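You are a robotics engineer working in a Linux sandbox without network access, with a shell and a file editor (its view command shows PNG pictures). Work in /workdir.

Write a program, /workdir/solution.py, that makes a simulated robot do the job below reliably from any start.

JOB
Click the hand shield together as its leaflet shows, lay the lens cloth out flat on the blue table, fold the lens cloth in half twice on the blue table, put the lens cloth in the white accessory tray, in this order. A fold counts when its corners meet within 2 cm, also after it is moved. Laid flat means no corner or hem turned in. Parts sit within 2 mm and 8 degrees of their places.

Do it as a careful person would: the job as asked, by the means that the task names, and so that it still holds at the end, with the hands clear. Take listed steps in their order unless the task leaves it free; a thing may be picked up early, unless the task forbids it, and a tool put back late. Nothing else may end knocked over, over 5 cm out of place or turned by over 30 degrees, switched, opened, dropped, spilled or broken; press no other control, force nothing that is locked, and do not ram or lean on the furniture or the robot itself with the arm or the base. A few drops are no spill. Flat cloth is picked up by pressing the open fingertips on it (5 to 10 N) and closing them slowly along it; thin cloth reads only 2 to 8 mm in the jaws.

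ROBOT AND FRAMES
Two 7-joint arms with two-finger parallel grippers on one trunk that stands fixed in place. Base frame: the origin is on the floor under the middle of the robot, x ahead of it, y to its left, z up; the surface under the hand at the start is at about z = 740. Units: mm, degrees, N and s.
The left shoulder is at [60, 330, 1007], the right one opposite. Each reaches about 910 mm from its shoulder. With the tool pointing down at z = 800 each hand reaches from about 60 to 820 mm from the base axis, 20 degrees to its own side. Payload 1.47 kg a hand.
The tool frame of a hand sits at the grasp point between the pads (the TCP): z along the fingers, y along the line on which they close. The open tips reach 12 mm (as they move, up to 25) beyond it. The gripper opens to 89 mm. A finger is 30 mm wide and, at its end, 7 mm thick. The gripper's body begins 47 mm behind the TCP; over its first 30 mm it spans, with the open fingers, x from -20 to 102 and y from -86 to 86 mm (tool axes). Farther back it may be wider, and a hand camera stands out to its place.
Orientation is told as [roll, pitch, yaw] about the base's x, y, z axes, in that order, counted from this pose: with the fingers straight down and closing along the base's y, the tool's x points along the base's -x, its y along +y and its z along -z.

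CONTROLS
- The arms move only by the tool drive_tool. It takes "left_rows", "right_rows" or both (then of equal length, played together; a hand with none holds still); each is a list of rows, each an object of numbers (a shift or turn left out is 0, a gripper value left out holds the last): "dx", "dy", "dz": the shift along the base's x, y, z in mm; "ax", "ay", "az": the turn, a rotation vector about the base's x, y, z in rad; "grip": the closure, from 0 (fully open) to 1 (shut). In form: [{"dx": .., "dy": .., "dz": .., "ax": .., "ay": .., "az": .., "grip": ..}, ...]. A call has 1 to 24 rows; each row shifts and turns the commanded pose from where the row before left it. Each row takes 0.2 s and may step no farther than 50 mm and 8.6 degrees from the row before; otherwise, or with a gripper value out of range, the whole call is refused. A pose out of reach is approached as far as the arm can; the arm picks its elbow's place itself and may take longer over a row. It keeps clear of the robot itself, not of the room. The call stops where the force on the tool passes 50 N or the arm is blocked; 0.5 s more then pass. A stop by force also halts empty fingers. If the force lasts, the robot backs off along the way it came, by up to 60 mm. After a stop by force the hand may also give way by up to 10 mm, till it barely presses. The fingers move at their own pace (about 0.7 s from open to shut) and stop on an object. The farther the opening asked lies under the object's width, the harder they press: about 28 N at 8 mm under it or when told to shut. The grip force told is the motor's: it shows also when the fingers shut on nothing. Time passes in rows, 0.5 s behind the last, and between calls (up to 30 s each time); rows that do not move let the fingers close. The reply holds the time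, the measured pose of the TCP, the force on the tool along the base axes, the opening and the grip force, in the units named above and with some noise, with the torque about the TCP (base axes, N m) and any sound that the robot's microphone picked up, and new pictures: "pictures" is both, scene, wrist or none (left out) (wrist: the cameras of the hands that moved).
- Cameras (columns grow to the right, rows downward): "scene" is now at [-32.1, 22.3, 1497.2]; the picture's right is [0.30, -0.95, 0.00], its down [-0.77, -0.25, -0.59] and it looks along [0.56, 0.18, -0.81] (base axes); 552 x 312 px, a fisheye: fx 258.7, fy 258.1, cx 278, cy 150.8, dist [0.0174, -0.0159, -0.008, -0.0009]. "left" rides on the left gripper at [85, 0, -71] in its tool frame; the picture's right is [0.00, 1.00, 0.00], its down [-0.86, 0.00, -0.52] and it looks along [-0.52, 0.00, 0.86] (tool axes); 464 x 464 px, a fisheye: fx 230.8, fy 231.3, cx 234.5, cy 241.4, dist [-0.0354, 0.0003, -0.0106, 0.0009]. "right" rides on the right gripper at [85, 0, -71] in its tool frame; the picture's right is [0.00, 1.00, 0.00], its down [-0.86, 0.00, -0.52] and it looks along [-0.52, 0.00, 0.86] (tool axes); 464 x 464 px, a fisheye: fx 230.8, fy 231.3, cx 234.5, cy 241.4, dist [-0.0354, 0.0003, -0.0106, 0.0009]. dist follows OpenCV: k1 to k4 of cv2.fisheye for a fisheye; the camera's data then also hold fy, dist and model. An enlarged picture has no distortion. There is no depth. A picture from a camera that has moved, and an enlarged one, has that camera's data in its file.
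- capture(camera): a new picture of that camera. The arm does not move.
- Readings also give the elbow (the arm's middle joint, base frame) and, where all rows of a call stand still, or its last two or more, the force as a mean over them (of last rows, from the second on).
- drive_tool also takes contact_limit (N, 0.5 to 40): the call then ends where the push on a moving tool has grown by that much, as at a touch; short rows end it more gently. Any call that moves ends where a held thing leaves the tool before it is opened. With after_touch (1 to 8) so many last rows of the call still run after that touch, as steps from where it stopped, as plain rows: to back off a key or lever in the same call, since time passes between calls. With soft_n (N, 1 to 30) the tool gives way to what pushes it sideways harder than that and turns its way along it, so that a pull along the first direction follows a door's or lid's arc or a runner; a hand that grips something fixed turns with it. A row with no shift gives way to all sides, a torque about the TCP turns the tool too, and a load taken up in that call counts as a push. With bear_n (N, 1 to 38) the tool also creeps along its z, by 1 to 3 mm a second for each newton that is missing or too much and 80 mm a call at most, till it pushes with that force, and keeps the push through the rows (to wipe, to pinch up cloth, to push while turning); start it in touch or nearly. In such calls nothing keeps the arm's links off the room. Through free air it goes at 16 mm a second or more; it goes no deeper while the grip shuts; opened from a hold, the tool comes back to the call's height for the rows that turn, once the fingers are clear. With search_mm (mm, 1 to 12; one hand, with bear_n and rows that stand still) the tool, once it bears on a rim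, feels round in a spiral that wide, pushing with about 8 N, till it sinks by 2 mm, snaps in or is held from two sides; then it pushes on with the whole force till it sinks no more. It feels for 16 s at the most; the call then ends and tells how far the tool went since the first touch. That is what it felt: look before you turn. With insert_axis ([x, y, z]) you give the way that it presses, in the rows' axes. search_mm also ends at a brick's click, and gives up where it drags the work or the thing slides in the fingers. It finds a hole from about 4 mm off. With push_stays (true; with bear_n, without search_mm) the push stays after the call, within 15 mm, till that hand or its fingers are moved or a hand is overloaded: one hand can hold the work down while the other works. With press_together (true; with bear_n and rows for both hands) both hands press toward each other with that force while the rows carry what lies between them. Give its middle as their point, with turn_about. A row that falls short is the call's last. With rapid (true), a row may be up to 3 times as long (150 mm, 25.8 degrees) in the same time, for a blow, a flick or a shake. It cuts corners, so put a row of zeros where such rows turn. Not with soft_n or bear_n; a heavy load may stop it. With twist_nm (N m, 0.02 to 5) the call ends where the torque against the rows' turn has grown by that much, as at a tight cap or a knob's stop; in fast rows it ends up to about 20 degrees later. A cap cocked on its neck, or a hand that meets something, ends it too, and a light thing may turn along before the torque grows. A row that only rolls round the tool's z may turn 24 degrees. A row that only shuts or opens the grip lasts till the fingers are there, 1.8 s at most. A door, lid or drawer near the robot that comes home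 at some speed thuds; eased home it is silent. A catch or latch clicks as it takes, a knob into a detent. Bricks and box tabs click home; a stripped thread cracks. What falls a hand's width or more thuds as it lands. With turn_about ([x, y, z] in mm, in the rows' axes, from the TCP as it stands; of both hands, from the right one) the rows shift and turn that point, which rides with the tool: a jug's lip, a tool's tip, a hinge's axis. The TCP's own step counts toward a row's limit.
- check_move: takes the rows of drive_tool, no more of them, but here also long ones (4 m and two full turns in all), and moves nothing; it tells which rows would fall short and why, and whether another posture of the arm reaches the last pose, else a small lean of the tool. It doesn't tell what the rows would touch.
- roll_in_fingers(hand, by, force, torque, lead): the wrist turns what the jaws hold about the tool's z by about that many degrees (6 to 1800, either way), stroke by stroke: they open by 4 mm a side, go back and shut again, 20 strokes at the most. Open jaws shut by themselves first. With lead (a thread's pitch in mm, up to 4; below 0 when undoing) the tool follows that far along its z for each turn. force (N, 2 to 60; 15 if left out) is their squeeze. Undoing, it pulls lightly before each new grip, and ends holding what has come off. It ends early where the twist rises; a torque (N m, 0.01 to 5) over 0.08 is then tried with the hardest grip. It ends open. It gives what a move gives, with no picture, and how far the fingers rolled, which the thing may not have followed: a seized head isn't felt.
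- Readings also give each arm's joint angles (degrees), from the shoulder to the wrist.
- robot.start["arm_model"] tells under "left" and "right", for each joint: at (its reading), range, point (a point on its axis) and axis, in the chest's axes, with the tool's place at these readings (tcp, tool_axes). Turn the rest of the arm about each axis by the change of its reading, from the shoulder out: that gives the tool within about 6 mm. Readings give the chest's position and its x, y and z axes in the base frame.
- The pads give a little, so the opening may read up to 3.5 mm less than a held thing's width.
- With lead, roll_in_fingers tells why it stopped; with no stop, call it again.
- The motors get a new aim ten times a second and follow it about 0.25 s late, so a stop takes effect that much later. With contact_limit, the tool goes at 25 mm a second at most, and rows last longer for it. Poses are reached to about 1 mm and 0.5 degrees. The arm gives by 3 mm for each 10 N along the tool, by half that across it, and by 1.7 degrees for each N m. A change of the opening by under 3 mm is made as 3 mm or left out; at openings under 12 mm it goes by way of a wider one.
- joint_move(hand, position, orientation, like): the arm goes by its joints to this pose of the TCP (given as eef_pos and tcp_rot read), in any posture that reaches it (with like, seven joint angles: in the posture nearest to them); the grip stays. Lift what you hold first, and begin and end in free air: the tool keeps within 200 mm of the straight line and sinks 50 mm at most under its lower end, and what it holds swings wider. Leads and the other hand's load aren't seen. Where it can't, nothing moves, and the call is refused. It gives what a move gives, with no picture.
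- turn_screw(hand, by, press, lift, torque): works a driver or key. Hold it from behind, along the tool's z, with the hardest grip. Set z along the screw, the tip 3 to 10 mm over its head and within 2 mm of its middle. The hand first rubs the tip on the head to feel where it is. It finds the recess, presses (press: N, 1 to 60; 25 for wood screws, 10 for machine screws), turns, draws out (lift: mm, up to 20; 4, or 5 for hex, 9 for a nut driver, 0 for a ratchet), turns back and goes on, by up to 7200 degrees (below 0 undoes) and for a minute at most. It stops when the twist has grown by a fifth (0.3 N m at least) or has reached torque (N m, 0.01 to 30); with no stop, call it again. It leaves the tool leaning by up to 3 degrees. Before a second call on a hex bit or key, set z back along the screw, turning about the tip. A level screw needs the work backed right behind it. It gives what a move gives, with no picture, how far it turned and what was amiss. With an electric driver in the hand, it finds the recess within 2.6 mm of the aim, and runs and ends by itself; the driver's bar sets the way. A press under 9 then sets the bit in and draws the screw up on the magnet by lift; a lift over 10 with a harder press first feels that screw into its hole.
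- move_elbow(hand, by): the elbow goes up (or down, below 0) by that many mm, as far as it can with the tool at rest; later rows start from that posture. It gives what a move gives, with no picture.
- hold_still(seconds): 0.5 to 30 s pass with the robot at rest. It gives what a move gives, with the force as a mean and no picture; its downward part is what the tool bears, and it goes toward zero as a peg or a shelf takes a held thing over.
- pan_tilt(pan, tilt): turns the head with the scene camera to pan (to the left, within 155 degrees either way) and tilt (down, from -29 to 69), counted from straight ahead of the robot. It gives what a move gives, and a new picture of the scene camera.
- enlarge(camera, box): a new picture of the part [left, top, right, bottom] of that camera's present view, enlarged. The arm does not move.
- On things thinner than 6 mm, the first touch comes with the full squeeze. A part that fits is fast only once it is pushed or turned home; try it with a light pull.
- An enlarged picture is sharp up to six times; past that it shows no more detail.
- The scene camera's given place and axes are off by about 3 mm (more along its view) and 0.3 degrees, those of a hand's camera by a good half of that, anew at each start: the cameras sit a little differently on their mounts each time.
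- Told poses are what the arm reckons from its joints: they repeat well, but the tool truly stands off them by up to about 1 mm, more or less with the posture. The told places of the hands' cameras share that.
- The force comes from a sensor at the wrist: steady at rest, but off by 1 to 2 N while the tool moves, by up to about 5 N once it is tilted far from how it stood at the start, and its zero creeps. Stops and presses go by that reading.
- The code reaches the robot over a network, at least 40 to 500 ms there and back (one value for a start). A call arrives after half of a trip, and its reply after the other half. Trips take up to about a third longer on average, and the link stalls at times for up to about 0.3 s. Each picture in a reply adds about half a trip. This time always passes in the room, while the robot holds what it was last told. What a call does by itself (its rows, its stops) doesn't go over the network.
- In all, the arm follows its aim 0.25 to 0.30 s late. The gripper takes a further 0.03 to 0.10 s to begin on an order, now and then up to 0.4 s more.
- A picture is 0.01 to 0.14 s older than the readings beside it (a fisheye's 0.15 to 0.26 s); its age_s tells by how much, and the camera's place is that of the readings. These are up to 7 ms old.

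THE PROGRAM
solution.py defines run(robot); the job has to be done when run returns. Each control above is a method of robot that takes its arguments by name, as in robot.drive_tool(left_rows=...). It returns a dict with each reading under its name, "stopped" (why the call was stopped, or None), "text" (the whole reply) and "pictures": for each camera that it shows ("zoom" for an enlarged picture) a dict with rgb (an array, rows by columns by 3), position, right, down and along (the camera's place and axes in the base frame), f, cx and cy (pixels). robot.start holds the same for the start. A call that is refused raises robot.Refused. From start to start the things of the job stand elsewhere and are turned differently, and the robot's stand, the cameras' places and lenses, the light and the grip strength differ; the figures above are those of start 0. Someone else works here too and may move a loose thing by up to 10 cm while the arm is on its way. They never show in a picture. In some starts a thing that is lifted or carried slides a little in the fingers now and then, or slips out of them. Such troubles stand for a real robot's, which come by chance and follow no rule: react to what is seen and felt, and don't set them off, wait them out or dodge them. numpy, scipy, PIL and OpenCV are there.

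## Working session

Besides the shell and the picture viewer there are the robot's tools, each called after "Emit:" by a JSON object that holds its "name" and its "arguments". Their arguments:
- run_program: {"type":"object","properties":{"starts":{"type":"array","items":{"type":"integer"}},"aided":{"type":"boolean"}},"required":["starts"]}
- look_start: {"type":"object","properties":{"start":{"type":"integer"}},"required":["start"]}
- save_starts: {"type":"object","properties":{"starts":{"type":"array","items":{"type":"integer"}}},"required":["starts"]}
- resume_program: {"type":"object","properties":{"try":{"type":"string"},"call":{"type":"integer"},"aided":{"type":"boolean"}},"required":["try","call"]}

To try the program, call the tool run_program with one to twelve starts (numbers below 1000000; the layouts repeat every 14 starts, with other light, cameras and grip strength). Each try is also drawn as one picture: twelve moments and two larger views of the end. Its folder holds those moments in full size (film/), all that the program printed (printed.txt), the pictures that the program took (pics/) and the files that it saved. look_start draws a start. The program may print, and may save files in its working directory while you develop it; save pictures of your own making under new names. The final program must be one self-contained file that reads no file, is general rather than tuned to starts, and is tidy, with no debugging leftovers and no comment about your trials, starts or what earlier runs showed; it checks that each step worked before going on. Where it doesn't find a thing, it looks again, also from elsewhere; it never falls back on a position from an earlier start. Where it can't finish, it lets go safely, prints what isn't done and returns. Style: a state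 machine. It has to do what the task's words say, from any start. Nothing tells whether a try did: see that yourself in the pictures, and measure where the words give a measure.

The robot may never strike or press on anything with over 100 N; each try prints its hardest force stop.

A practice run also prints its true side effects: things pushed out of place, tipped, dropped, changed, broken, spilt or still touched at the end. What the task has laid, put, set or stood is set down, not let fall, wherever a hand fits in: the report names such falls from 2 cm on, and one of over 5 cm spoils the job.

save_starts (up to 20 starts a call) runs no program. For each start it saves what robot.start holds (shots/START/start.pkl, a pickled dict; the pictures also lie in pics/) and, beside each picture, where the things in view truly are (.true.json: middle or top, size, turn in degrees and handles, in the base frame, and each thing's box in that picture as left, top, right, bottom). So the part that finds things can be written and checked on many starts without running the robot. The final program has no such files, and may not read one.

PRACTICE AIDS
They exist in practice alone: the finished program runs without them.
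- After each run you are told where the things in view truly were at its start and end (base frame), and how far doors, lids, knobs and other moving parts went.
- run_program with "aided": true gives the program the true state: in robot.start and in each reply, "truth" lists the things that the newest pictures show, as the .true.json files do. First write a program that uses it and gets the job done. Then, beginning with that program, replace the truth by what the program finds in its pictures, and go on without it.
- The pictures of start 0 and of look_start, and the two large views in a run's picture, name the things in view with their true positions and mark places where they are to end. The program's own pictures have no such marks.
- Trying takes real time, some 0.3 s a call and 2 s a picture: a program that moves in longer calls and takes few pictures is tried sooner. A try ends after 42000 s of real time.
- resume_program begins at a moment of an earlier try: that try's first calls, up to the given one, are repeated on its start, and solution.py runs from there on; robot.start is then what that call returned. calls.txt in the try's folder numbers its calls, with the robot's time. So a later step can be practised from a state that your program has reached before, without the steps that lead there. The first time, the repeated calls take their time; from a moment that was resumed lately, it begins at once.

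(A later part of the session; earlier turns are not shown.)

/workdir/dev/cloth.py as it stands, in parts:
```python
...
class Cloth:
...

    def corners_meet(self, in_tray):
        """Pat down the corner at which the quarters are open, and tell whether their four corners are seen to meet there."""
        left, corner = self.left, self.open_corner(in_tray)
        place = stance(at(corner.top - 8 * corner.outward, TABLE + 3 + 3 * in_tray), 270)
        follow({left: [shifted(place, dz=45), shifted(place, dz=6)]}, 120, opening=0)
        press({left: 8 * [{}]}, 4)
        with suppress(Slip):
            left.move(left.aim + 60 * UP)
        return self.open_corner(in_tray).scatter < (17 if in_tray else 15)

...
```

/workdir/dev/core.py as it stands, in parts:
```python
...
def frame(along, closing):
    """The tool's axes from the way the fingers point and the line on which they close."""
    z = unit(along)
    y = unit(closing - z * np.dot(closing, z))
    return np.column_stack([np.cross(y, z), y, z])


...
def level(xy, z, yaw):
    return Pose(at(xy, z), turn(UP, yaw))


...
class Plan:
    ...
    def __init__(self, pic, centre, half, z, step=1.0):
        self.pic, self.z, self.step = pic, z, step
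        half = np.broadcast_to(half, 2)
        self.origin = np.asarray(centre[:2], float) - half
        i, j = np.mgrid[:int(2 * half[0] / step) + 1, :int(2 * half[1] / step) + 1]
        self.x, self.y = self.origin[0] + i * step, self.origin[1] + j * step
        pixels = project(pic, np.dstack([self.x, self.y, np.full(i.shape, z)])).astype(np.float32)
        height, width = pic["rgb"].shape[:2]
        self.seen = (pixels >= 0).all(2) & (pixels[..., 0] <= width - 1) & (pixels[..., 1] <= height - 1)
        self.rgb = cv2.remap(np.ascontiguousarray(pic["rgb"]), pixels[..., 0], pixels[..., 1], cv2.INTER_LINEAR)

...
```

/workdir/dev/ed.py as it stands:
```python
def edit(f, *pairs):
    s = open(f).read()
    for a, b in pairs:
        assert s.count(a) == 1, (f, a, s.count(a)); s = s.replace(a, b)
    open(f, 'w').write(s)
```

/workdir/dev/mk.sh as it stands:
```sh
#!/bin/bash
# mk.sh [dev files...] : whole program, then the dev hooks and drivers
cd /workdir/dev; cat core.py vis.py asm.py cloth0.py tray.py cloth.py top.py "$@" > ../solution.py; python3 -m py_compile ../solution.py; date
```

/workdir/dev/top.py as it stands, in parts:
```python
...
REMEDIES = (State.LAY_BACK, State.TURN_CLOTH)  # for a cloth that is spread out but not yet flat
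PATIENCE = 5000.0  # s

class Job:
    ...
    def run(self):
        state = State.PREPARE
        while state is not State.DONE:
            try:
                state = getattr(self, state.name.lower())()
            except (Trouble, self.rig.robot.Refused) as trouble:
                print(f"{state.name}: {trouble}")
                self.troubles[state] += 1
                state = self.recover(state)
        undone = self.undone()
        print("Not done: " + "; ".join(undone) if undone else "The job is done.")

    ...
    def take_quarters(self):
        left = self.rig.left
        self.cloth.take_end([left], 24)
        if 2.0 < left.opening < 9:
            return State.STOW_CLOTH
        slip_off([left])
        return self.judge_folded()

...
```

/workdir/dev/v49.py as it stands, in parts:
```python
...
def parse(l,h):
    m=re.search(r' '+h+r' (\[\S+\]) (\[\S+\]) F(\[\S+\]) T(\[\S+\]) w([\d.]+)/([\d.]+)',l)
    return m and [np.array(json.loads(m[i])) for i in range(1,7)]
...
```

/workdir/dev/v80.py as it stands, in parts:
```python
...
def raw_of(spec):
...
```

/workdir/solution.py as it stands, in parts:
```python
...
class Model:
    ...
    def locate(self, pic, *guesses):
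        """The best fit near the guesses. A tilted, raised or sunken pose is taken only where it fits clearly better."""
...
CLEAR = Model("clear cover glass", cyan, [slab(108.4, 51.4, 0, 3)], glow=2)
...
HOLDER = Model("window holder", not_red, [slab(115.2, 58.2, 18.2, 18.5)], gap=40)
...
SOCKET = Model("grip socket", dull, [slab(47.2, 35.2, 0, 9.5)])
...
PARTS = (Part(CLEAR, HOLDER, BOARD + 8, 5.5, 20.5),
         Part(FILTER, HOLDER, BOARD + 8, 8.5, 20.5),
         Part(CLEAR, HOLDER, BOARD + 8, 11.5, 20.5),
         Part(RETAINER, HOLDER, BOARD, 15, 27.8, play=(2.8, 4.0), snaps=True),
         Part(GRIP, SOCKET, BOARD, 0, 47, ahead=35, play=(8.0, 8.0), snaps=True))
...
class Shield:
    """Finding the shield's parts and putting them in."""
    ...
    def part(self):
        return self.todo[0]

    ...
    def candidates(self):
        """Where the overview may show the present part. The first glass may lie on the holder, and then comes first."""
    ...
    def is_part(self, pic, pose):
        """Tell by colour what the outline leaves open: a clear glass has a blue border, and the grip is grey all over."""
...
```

```bash
cd /workdir/runs; grep -n "open corner\|STOW" -A0 071*/log.txt; ls 071*/*.pkl; tail -40 071*/log.txt | cut -c1-170
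```

```text
49:== STOW_CLOTH t343
--
61:  open corner scatter 0.0 curl 0.0
--
67:  open corner scatter 0.0 curl 0.0
071_start148/p_001_find.pkl
071_start148/p_002_survey.pkl
071_start148/p_003_find.pkl
071_start148/p_004_find.pkl
071_start148/p_005_survey.pkl
071_start148/p_006_survey.pkl
071_start148/p_007_find.pkl
071_start148/p_008_open_corner.pkl
071_start148/p_009_open_corner.pkl
071_start148/p_010_find.pkl
071_start148/p_011_find.pkl
  ct take_end cloth [[-23,177,26],[-27,182,33],[-30,180,28],[-25,173,22]] top 39 open 0.25 pairs 9 10 | 6 6 all 14
t343.1  
== STOW_CLOTH t343
t348.6 l [544.2,554.5,799.7] [3.8,0.0,110.0] F[0.1,-0.7,-0.3] T[0.11,0.01,0.03] w3.0/28.0 J[16,37,-47,107,33,54,-116]  
t350.1 l [610.6,619.4,780.7] [-0.1,0.0,108.3] F[-0.5,-0.5,2.1] T[0.03,0.04,0.01] w3.0/28.0 J[2,50,-40,86,36,56,-120] r [381.7,-58.7,1014.8] [-0.1,0.0,-134.9] F[0.5,0.5,-0
t352.4 l [628.9,625.5,858.6] [-0.1,0.0,108.3] F[-0.1,-0.3,0.2] T[0.04,-0.02,-0.01] w20.0/0.1 J[1,47,-43,77,33,67,-116] r [381.7,-58.5,1014.8] [-0.1,-0.1,-134.9] F[0.2,0.5
  ct stow cloth [[283,455,5],[281,452,7],[280,456,6],[274,455,5]] top 19 open 0.26 pairs 4 6 | 4 9 all 9
t355.3 l [507.5,511.2,990.4] [0.1,6.0,-179.9] F[0.1,0.1,-0.5] T[-0.01,0.03,0.0] w20.0/0.0 J[72,15,-101,116,20,62,-37]  
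  pic 007_find cloth [[283,455,5],[281,452,7],[280,456,6],[274,455,5]] top 19 open 0.26 pairs 4 6 | 4 9 all 9
    fit white tray [577.8 551.5 740. ] yaw -0.1 moved [-0.02 -1.4   0.  ] [ 0.   0.  -0.1] share 1.00
t356.4  
t359.2 l [718.1,597.7,909.3] [7.1,7.1,-89.4] F[-0.1,0.1,-0.6] T[0.0,-0.02,0.0] w20.0/0.0 J[-18,45,-4,62,-1,62,69]  
t360.9 l [718.7,597.7,813.7] [7.1,7.1,-89.5] F[-0.3,-0.2,0.0] T[0.04,-0.02,-0.01] w0.0/22.9 J[-17,51,-4,68,0,50,69]  
  pic 008_open_corner cloth [[283,455,5],[281,452,7],[280,456,6],[274,455,5]] top 19 open 0.26 pairs 4 6 | 4 9 all 9
  open corner scatter 0.0 curl 0.0
t362.9 l [646.5,617.5,778.4] [-0.1,-0.1,-90.0] F[-0.3,-0.4,0.6] T[0.06,-0.03,-0.02] w0.0/22.7 J[-23,48,-3,77,3,54,62]  
t365.1 l [647.5,617.9,771.2] [0.1,0.0,-90.0] F[-0.7,-0.9,3.9] T[0.03,0.03,-0.01] w0.0/22.7 J[-23,49,-3,77,3,53,62]  
t366.3 l [646.3,617.7,826.9] [-0.1,-0.1,-90.0] F[-0.3,-0.5,-0.4] T[0.07,-0.03,0.0] w0.0/22.7 J[-23,44,-3,75,3,59,62] r [381.9,-58.5,1014.8] [-0.1,-0.1,-134.9] F[0.7,0.5,-
t368.5 l [717.0,598.0,808.6] [7.1,7.0,-89.8] F[-0.3,-0.1,0.0] T[0.02,-0.02,0.0] w0.0/22.7 J[-17,51,-5,69,0,50,68]  
  pic 009_open_corner cloth [[284,455,5],[281,453,7],[280,457,6],[274,455,5]] top 19 open 0.26 pairs 4 6 | 4 10 all 10
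  open corner scatter 0.0 curl 0.0
t370.3 l [717.3,597.0,808.7] [7.1,7.0,-89.8] F[-0.6,-0.2,-0.1] T[0.04,-0.08,-0.01] w0.0/22.4 J[-17,51,-5,69,0,49,68]  
== RETURN_TRAY t370
t373.5 l [507.6,511.5,987.2] [0.0,6.0,179.9] F[-0.3,-0.6,-0.3] T[0.1,-0.04,0.0] w0.0/22.7 J[-30,-2,7,117,3,59,-24] r [381.7,-58.5,1014.8] [-0.1,-0.1,-134.9] F[0.5,0.3,-0.
  pic 010_find cloth [[284,455,5],[281,453,7],[280,457,6],[274,455,5]] top 19 open 0.26 pairs 4 6 | 4 10 all 10
    fit white tray [577.4 551.5 740. ] yaw -0.0 moved [ 0.56 -1.39  0.  ] [ 0.  0. -0.] share 1.00
t375.6 l [576.2,443.4,864.5] [0.0,0.0,179.9] F[-0.4,-0.8,-0.1] T[0.12,-0.03,0.01] w35.9/0.0 J[-22,18,11,111,-4,50,-9]  
t376.6 l [576.9,443.6,807.5] [0.0,0.0,179.9] F[-0.6,-0.2,0.0] T[0.04,-0.08,-0.01] w35.9/0.0 J[-23,24,12,114,-7,42,-7]  
t378.6 l [575.6,443.9,774.3] [0.0,0.0,179.9] F[0.2,-0.6,-0.3] T[0.09,0.04,0.02] w35.9/0.1 J[-23,27,11,114,-8,38,-6]  
t379.8 l [576.7,443.8,774.5] [0.0,0.0,180.0] F[0.1,-0.2,0.0] T[0.03,0.0,0.04] w4.1/26.0 J[-23,27,11,114,-8,38,-6]  
t381.0 l [585.3,513.9,774.6] [-0.2,-0.3,-161.3] F[-0.3,-0.9,0.3] T[0.04,0.06,0.03] w4.1/26.1 J[-24,31,6,107,-5,41,2]  
t382.6 l [584.5,513.2,858.2] [0.0,0.1,-161.4] F[-0.8,-0.5,-0.9] T[0.07,-0.1,0.0] w30.0/0.0 J[-25,23,6,105,-3,51,1] r [381.9,-58.4,1014.8] [-0.1,-0.1,-134.9] F[0.5,0.5,-0.
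t384.5 l [481.6,574.2,987.3] [-0.2,5.9,179.5] F[-0.5,-0.4,-0.1] T[0.08,-0.06,0.01] w30.0/0.1 J[-35,-1,3,116,3,59,-33]  
  pic 011_find cloth [[230,541,5],[229,539,7],[226,542,6],[221,539,5]] top 18 open 0.26 pairs 3 5 | 4 9 all 9
    fit white tray [551.7 616.5 740. ] yaw 18.5 moved [ 0.08 -1.28  0.  ] [0. 0. 0.] share 1.00
t385.5 l [481.5,574.4,986.7] [-0.2,5.9,179.6] F[-0.6,-0.3,0.0] T[0.06,-0.07,0.0] w30.0/0.1 J[-35,-1,3,116,3,59,-33] r [381.8,-58.6,1014.8] [-0.1,-0.1,-134.9] F[0.6,0.5,-0
== WITHDRAW t386
t387.3 l [328.8,479.2,1016.8] [0.1,0.0,179.7] F[-0.3,-0.7,-0.3] T[0.1,-0.04,0.0] w30.0/0.0 J[-35,-33,5,139,3,74,-32]  
t390.2 l [329.0,479.1,1016.8] [0.2,0.0,179.7] F[-0.2,-0.8,0.3] T[0.12,-0.02,0.0] w30.0/0.0 J[-35,-33,5,139,3,74,-32] r [329.0,-480.3,1020.5] [-0.1,0.0,-179.8] F[0.7,0.5,-
t391.0 r [329.2,-479.9,1020.4] [-0.1,0.0,-179.8] F[0.7,0.6,-0.6] T[-0.09,0.11,0.01] w18.1/0.1 J[24,-46,-39,136,-27,83,-1]  
```

```bash
cd /workdir/runs; grep -l CRASH 0[5-7]*/log.txt; grep -h -A14 CRASH 06[6-9]*/log.txt | tail -30; cat 066*/log.txt 069*/log.txt | grep '^!!' | cut -c1-70 | sed 's/[0-9.]\+/N/g' | sort | uniq -c | sort -rn; cd ../dev; cat flow3.py | head -30; python3 flow3.py 069 | cut -c1-260
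```

```text
     37 !! more than one corner trails
     33 !! no corner trails within reach
     22 !! the cloth does not lie folded in the tray
     16 !! the clear cover glass is not in sight
     14 !! the cloth is still doubled
     11 !! the corner lies too close to the other hand
     11 !! stopped in row N (right hand): the held thing left the tool; the co
      7 !! the part has slid in the fingers
      7 !! the fingers have not caught the cloth
      7 !! the black grip does not go in
      4 !! the black grip is not in sight
      4 !! stopped in row N (left hand): the held thing left the tool; the com
      3 !! the quarters do not lie on each other
      3 !! the fingers have not caught the corner
      2 !! the cloth has slipped from the fingers
      2 !! the clear cover glass is not in the fingers
      2 !! stopped in row N (right hand): the held thing left the tool; the c
      1 !! the yellow retainer jams
      1 !! the strip is not fit for the second fold
      1 !! the halves do not lie on each other
      1 !! stopped in row N (left hand): the arm was blocked (arm near the oth
import glob, sys, re
short = dict(SPREAD_CLOTH='S', LAY_BACK='L', TURN_CLOTH='T', SLIDE_CLOTH='sl', FOLD_ONCE='F1', SHIFT_STRIP='sh', TAKE_STRIP='tk', FOLD_AGAIN='F2', STOW_CLOTH='ST', TAKE_FOLD='tf', MAKE_ROOM='room', RETURN_TRAY='ret')
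why = {'no corner': 'nc', 'more than': 'mt', 'still doubled': 'db', 'too close': 'cl', 'not caught': 'miss', 'left the tool': 'slip', 'slipped': 'slip', 'blocked': 'blk'}
for f in sorted(glob.glob(f'/workdir/runs/{sys.argv[1]}_start*/log.txt')):
    out = []; last = None
    for l in open(f):
        if l.startswith('=='):
            n, t = l.split()[1:3]; last = n
            if n in short: out.append(short[n] + (t[1:].join('()') if n in ('FOLD_ONCE', 'MAKE_ROOM', 'RETURN_TRAY') else ''))
        elif l.startswith('!!') and out: out[-1] += '!' + next((v for k, v in why.items() if k in l), 'x')
        elif l.startswith('  shape') and last == 'JUDGE_CLOTH' and out:
            a = float(l.split()[3]); m = re.search(r'size \[\s*([\d.]+)\s+([\d.]+).*misfit \[(.*)\]', l)
            out.append('[%.2f%s]' % (a, ' %dx%d %s' % (float(m[1]), float(m[2]), ','.join(x.rstrip('.') for x in m[3].split())) if m and a > .6 else '') if a > .45 else '')
    print(f.split('start')[1][:3], ' '.join(x for x in out if x), '\n')
184 room(202) S!mt S [0.83 267x284 20,16,10] L [0.73 226x293 7,4,2] sl [0.97 297x291 5,2,4] F1(437) sh sh tk F2 tf ST!x S [0.88 267x293 8,2,6] sl [0.88 266x296 4,2,3] L [0.69 211x293 9,2,2] sl [0.96 298x291 6,4,3] F1(782) sh tk F2 tf ST!x S!nc S [0.79 265x265 

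185 room(180) S [0.63 229x236 23,16,41] L [0.61 228x250 44,25,17] sl [0.82 293x251 37,27,38] sl [0.79 282x252 34,22,34] T [0.71 247x262 30,23,25] sl [0.80 274x265 17,13,17] S!mt S!mt S!db [0.50] S!db S!mt S!mt S!mt S!mt S!nc S!nc S [0.66 250x239 21,6,9] sl [0.

186 room(376) S!nc S!nc S [0.82 253x288 8,3,11] sl [0.82 252x290 10,5,7] L [0.69 211x293 4,2,2] sl [0.97 299x292 4,4,3] F1(668) sh tk F2 tf ST S [0.66 261x221 27,18,50] L [0.56] sl [0.75 292x230 15,11,25] T [0.56] S!db S!nc S [0.81 252x289 10,8,7] L [0.63 194x

187 room(213) S!cl S [0.68 241x250 31,19,49] sl [0.69 246x249 27,19,46] L [0.62 213x259 11,8,19] sl [0.85 295x256 12,4,8] T [0.79 246x290 10,14,11] sl [0.86 262x291 4,3,7] S [0.70 292x212 7,8,13] S!cl S!mt S [0.73 233x283 15,17,15] sl [0.72 232x279 13,10,28] L

188 room(202) S!cl S [0.57] S!mt S [0.52] S!mt [0.54] S [0.75 251x267 13,8,21] L [0.64 206x278 19,10,15] sl [0.92 295x283 21,12,6] T [0.82 254x286 12,7,21] sl [0.90 280x290 20,9,12] S!mt S!nc S!mt S!cl ret(1275) 

189 room(219) S!nc S!nc S [0.87 266x293 9,3,3] sl [0.87 266x293 9,5,5] L [0.66 202x291 9,4,5] sl [0.96 297x290 7,3,3] F1(502) sh tk F2 tf ST S!nc S [0.93 294x287 16,18,10] sl [0.92 289x288 8,10,8] L [0.64 195x292 6,2,3] sl [0.95 296x288 8,4,3] F1(851) sh tk F2

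190 room(208) S [0.85 258x293 9,5,8] L [0.69 210x294 7,2,3] sl [0.97 297x291 7,4,4] F1(426) sh tk F2 tf ST!x S!nc S!slip S!cl S!mt S [0.71 261x247 33,27,20] sl [0.71 262x248 34,27,20] sl [0.71 261x247 37,25,25] L [0.67 207x292 8,3,8] sl [0.69 214x291 7,3,4] sl

191 room(309) S!slip [0.60] S S [0.82 264x282 18,11,8] sl [0.82 264x282 20,12,9] L [0.67 207x289 6,2,6] sl [0.95 295x289 3,2,4] F1(695) sh tk F2 tf tf tf ST!x S!nc S [0.86 264x291 12,3,5] sl [0.85 264x289 9,4,4] L [0.71 221x290 7,6,6] sl [0.95 295x289 5,6,7] s

192 room(335) S!db S [0.85 267x292 24,19,8] sl [0.84 267x289 22,19,5] L [0.71 217x292 6,3,4] sl [0.97 297x292 5,2,4] F1(606) sh tk F2 tf ST S [0.75 285x233 12,8,21] L [0.56] sl [0.78 295x238 14,9,9] T [0.79 241x294 15,11,18] sl [0.79 244x288 8,6,12] S!mt S S!s

193  

194 room(252) S!miss S [0.73 240x273 12,10,16] sl [0.76 239x287 16,7,7] L [0.70 217x289 8,5,5] sl [0.96 296x291 5,3,3] F1(510) sh tk F2 tf ST!x S!nc S!miss S [0.86 262x293 7,6,7] sl [0.85 260x290 6,5,9] L [0.64 207x275 13,13,15] sl [0.92 296x282 21,18,12] T [0

195 room(224) S!nc S!nc S!mt S!mt S!db S!miss S [0.87 273x291 17,14,14] L [0.66 208x290 19,3,3] sl [0.96 297x291 16,4,2] T [0.94 293x285 10,4,8] sl [0.94 288x294 15,5,8] S [0.87 266x292 6,3,6] sl [0.87 269x288 6,4,7] L [0.71 220x292 11,6,4] sl [0.96 299x290 11
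```

```bash
cd /workdir/dev; python3 - <<'E'
from ed import edit
edit('cloth.py', ('scatter < (17 if in_tray else 15)', 'scatter < 17'))
edit('top.py', ('2.0 < left.opening < 9', '2.3 < left.opening < 9'),
 ('''            except (Trouble, self.rig.robot.Refused) as trouble:''', '''            except (Trouble, self.rig.robot.Refused, *UNMEASURABLE) as trouble:'''),
 ('''PATIENCE = 5000.0  # s''', '''UNMEASURABLE = (ValueError, IndexError, cv2.error)  # raised where a picture shows nothing to measure
PATIENCE = 5000.0  # s, after which no new attempt at the cloth is begun'''))
E
./mk.sh dbg.py; cd /tmp && python3 /workdir/dev/t21.py 0 fold1 fold2 stow 2>&1 | cut -c1-170 | grep -v "^  t" ; cd /workdir/dev; ./mk.sh; cd ..; head -12 solution.py; wc solution.py
python3 - <<'E'
import ast, re, builtins
src = open('/workdir/solution.py').read(); tree = ast.parse(src)
defs = [n.name for n in ast.walk(tree) if isinstance(n, (ast.FunctionDef, ast.ClassDef))] + [t.id for n in tree.body if isinstance(n, ast.Assign) for t in n.targets if isinstance(t, ast.Name)]
print('used once:', [d for d in set(defs) if len(re.findall(r'\b%s\b' % d, src, re.I)) < 2])
names = {n.id for n in ast.walk(tree) if isinstance(n, ast.Name) and isinstance(n.ctx, ast.Load)}
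stored = {n.id for n in ast.walk(tree) if isinstance(n, ast.Name) and isinstance(n.ctx, ast.Store)} | {a.arg for n in ast.walk(tree) if isinstance(n, ast.arguments) for a in n.args + n.kwonlyargs + [x for x in (n.vararg, n.kwarg) if x]} | set(defs)
imports = {(a.asname or a.name) for n in ast.walk(tree) if isinstance(n, (ast.Import, ast.ImportFrom)) for a in n.names}
print('undefined:', names - stored - imports - set(dir(builtins)), 'unused imports:', imports - names)
attrs = {n.attr for n in ast.walk(tree) if isinstance(n, ast.Attribute) and isinstance(n.ctx, ast.Load)}
sets = {n.attr for n in ast.walk(tree) if isinstance(n, ast.Attribute) and isinstance(n.ctx, ast.Store)}
print('set, never read:', sets - attrs)
own = {n.attr for n in ast.walk(tree) if isinstance(n, ast.Attribute) and isinstance(n.ctx, ast.Load) and ast.unparse(n.value).split('.')[-1] in ('self', 'cloth', 'tray', 'shield', 'shape', 'rig', 'arm', 'left', 'right')}
print('read, never defined:', own - sets - set(defs))
print('states:', [s for s in set(re.findall(r'State\.([A-Z_]+)', src)) if s != 'DONE' and 'def %s(self)' % s.lower() not in src])
print('longest line', max(map(len, src.split('\n'))))
E
grep -n "open(\|truth\|pickle\|import os" solution.py; sed -n '/# ---- stowing/,/^# ----/p' solution.py
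```

```text
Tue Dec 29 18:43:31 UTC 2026
==== layout 0
  joint_move right [ 330. -480. 1020.]
-- fold1
True True
-- fold2
True
True True
-- stow
True
True True
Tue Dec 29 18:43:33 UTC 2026
import math
from collections import Counter
from contextlib import suppress
from enum import Enum

import cv2
import numpy as np
from scipy import interpolate, ndimage, optimize
from scipy.spatial.transform import Rotation

DOWN = np.diag([-1.0, 1.0, -1.0])
UP = np.array([0.0, 0.0, 1.0])
  2166  12232 101885 solution.py
used once: ['__matmul__']
undefined: {'trouble', 'refusal'} unused imports: set()
set, never read: {'pic'}
read, never defined: set()
states: []
longest line 142
```

```bash
cd /workdir/dev; python3 - <<'E'
from ed import edit
edit('core.py', ('import math\n', '''"""Click the hand shield together, then spread the lens cloth, fold it twice and put it in the tray.

The state machine is the class Job at the end. Units are mm, degrees, N and s, in the base frame.
"""
import math
'''), ('self.pic, self.z, self.step = pic, z, step', 'self.z, self.step = z, step'))
edit('cloth.py', ('    def corners_meet(self, in_tray):', '    # ---- stowing\n\n    def corners_meet(self, in_tray):'))
E
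./mk.sh dbg.py; cat > v85.py <<'E'
from v80 import *
S.log = lambda *a: None
def new(spec):
    pic, (e, raw, gain), T = raw_of(spec); return dict(pic, rgb=np.minimum(raw * gain, 255 * gain.min()).astype(np.float32)), T
sh = Shield.__new__(Shield); sh.middle = np.array([604., 8.]); sh.emptied = []; sh.misses = 1
sh.mounts = {HOLDER: level([649, 8], 752.8, 90), SOCKET: level([549, 8], 752.8, 0)}
for n in (1, 5, 9, 13):
    sh.overview, T = new('69:193:%d' % n)
    for k in (0, 1, 3, 4):
        sh.todo = list(PARTS[k:]); print(n, sh.part.model.name, [(np.round(p.origin).tolist(), round(p.tilt)) for p in sh.candidates()])
sh.todo = list(PARTS)
for n in (3, 7, 11, 4):
    pic, T = new('69:193:%d' % n); c = pic['position'][:2]; p, s = CLEAR.locate(pic, level(c, 757.8, 90)); print(n, np.round(p.origin, 1), round(p.tilt), s, sh.is_part(pic, p))
print([(t['name'], t['centre']) for t in T])
E
python3 v85.py; ./mk.sh; cp ../solution.py ../solution_072.py
```

```text
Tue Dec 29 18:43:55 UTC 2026
1 clear cover glass [([689.0, -186.0, 758.0], 0), ([530.0, -187.0, 758.0], 4), ([652.0, 14.0, 758.0], 13)]
1 dark green filter glass [([610.0, -186.0, 758.0], 3), ([656.0, 19.0, 758.0], 8)]
1 yellow retainer [([419.0, -258.0, 750.0], 10), ([683.0, -122.0, 750.0], 12), ([684.0, -184.0, 750.0], 22), ([667.0, -199.0, 750.0], 9)]
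1 black grip [([433.0, 7.0, 750.0], 0), ([551.0, -191.0, 767.0], 79)]
5 clear cover glass [([530.0, -187.0, 758.0], 3), ([689.0, -186.0, 758.0], 0), ([642.0, 10.0, 758.0], 24)]
5 dark green filter glass [([609.0, -185.0, 758.0], 2), ([642.0, 17.0, 758.0], 10)]
5 yellow retainer [([419.0, -258.0, 750.0], 10), ([702.0, -198.0, 750.0], 0), ([665.0, -198.0, 750.0], 0)]
5 black grip [([432.0, 7.0, 750.0], 4), ([428.0, -239.0, 750.0], 0)]
9 clear cover glass [([689.0, -186.0, 758.0], 0), ([530.0, -187.0, 758.0], 8), ([642.0, 11.0, 758.0], 24)]
9 dark green filter glass [([609.0, -186.0, 758.0], 4), ([655.0, 12.0, 758.0], 6)]
9 yellow retainer [([418.0, -258.0, 750.0], 11), ([701.0, -156.0, 750.0], 16), ([702.0, -203.0, 750.0], 0)]
9 black grip [([433.0, 7.0, 750.0], 0), ([564.0, -214.0, 769.0], 84)]
13 clear cover glass [([641.0, 9.0, 758.0], 19), ([530.0, -186.0, 758.0], 0), ([689.0, -187.0, 758.0], 0)]
13 dark green filter glass [([609.0, -186.0, 758.0], 3), ([641.0, 16.0, 758.0], 12)]
13 yellow retainer [([418.0, -258.0, 750.0], 12), ([682.0, -116.0, 750.0], 1)]
13 black grip [([433.0, 6.0, 750.0], 0)]
3 [ 529.  -188.4  757.8] 0 1.0 True
7 [ 529.  -188.4  757.8] 0 0.9811320754716981 True
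11 [ 689.2 -188.1  757.8] 0 0.9150943396226415 True
4 [655.1  16.9 747.4] 0 0.7169811320754716 False
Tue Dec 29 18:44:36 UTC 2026Traceback (most recent call last):
  File "/workdir/dev/v85.py", line 14, in <module>
    print([(t['name'], t['centre']) for t in T])
                       ~^^^^^^^^^^
KeyError: 'centre'
```

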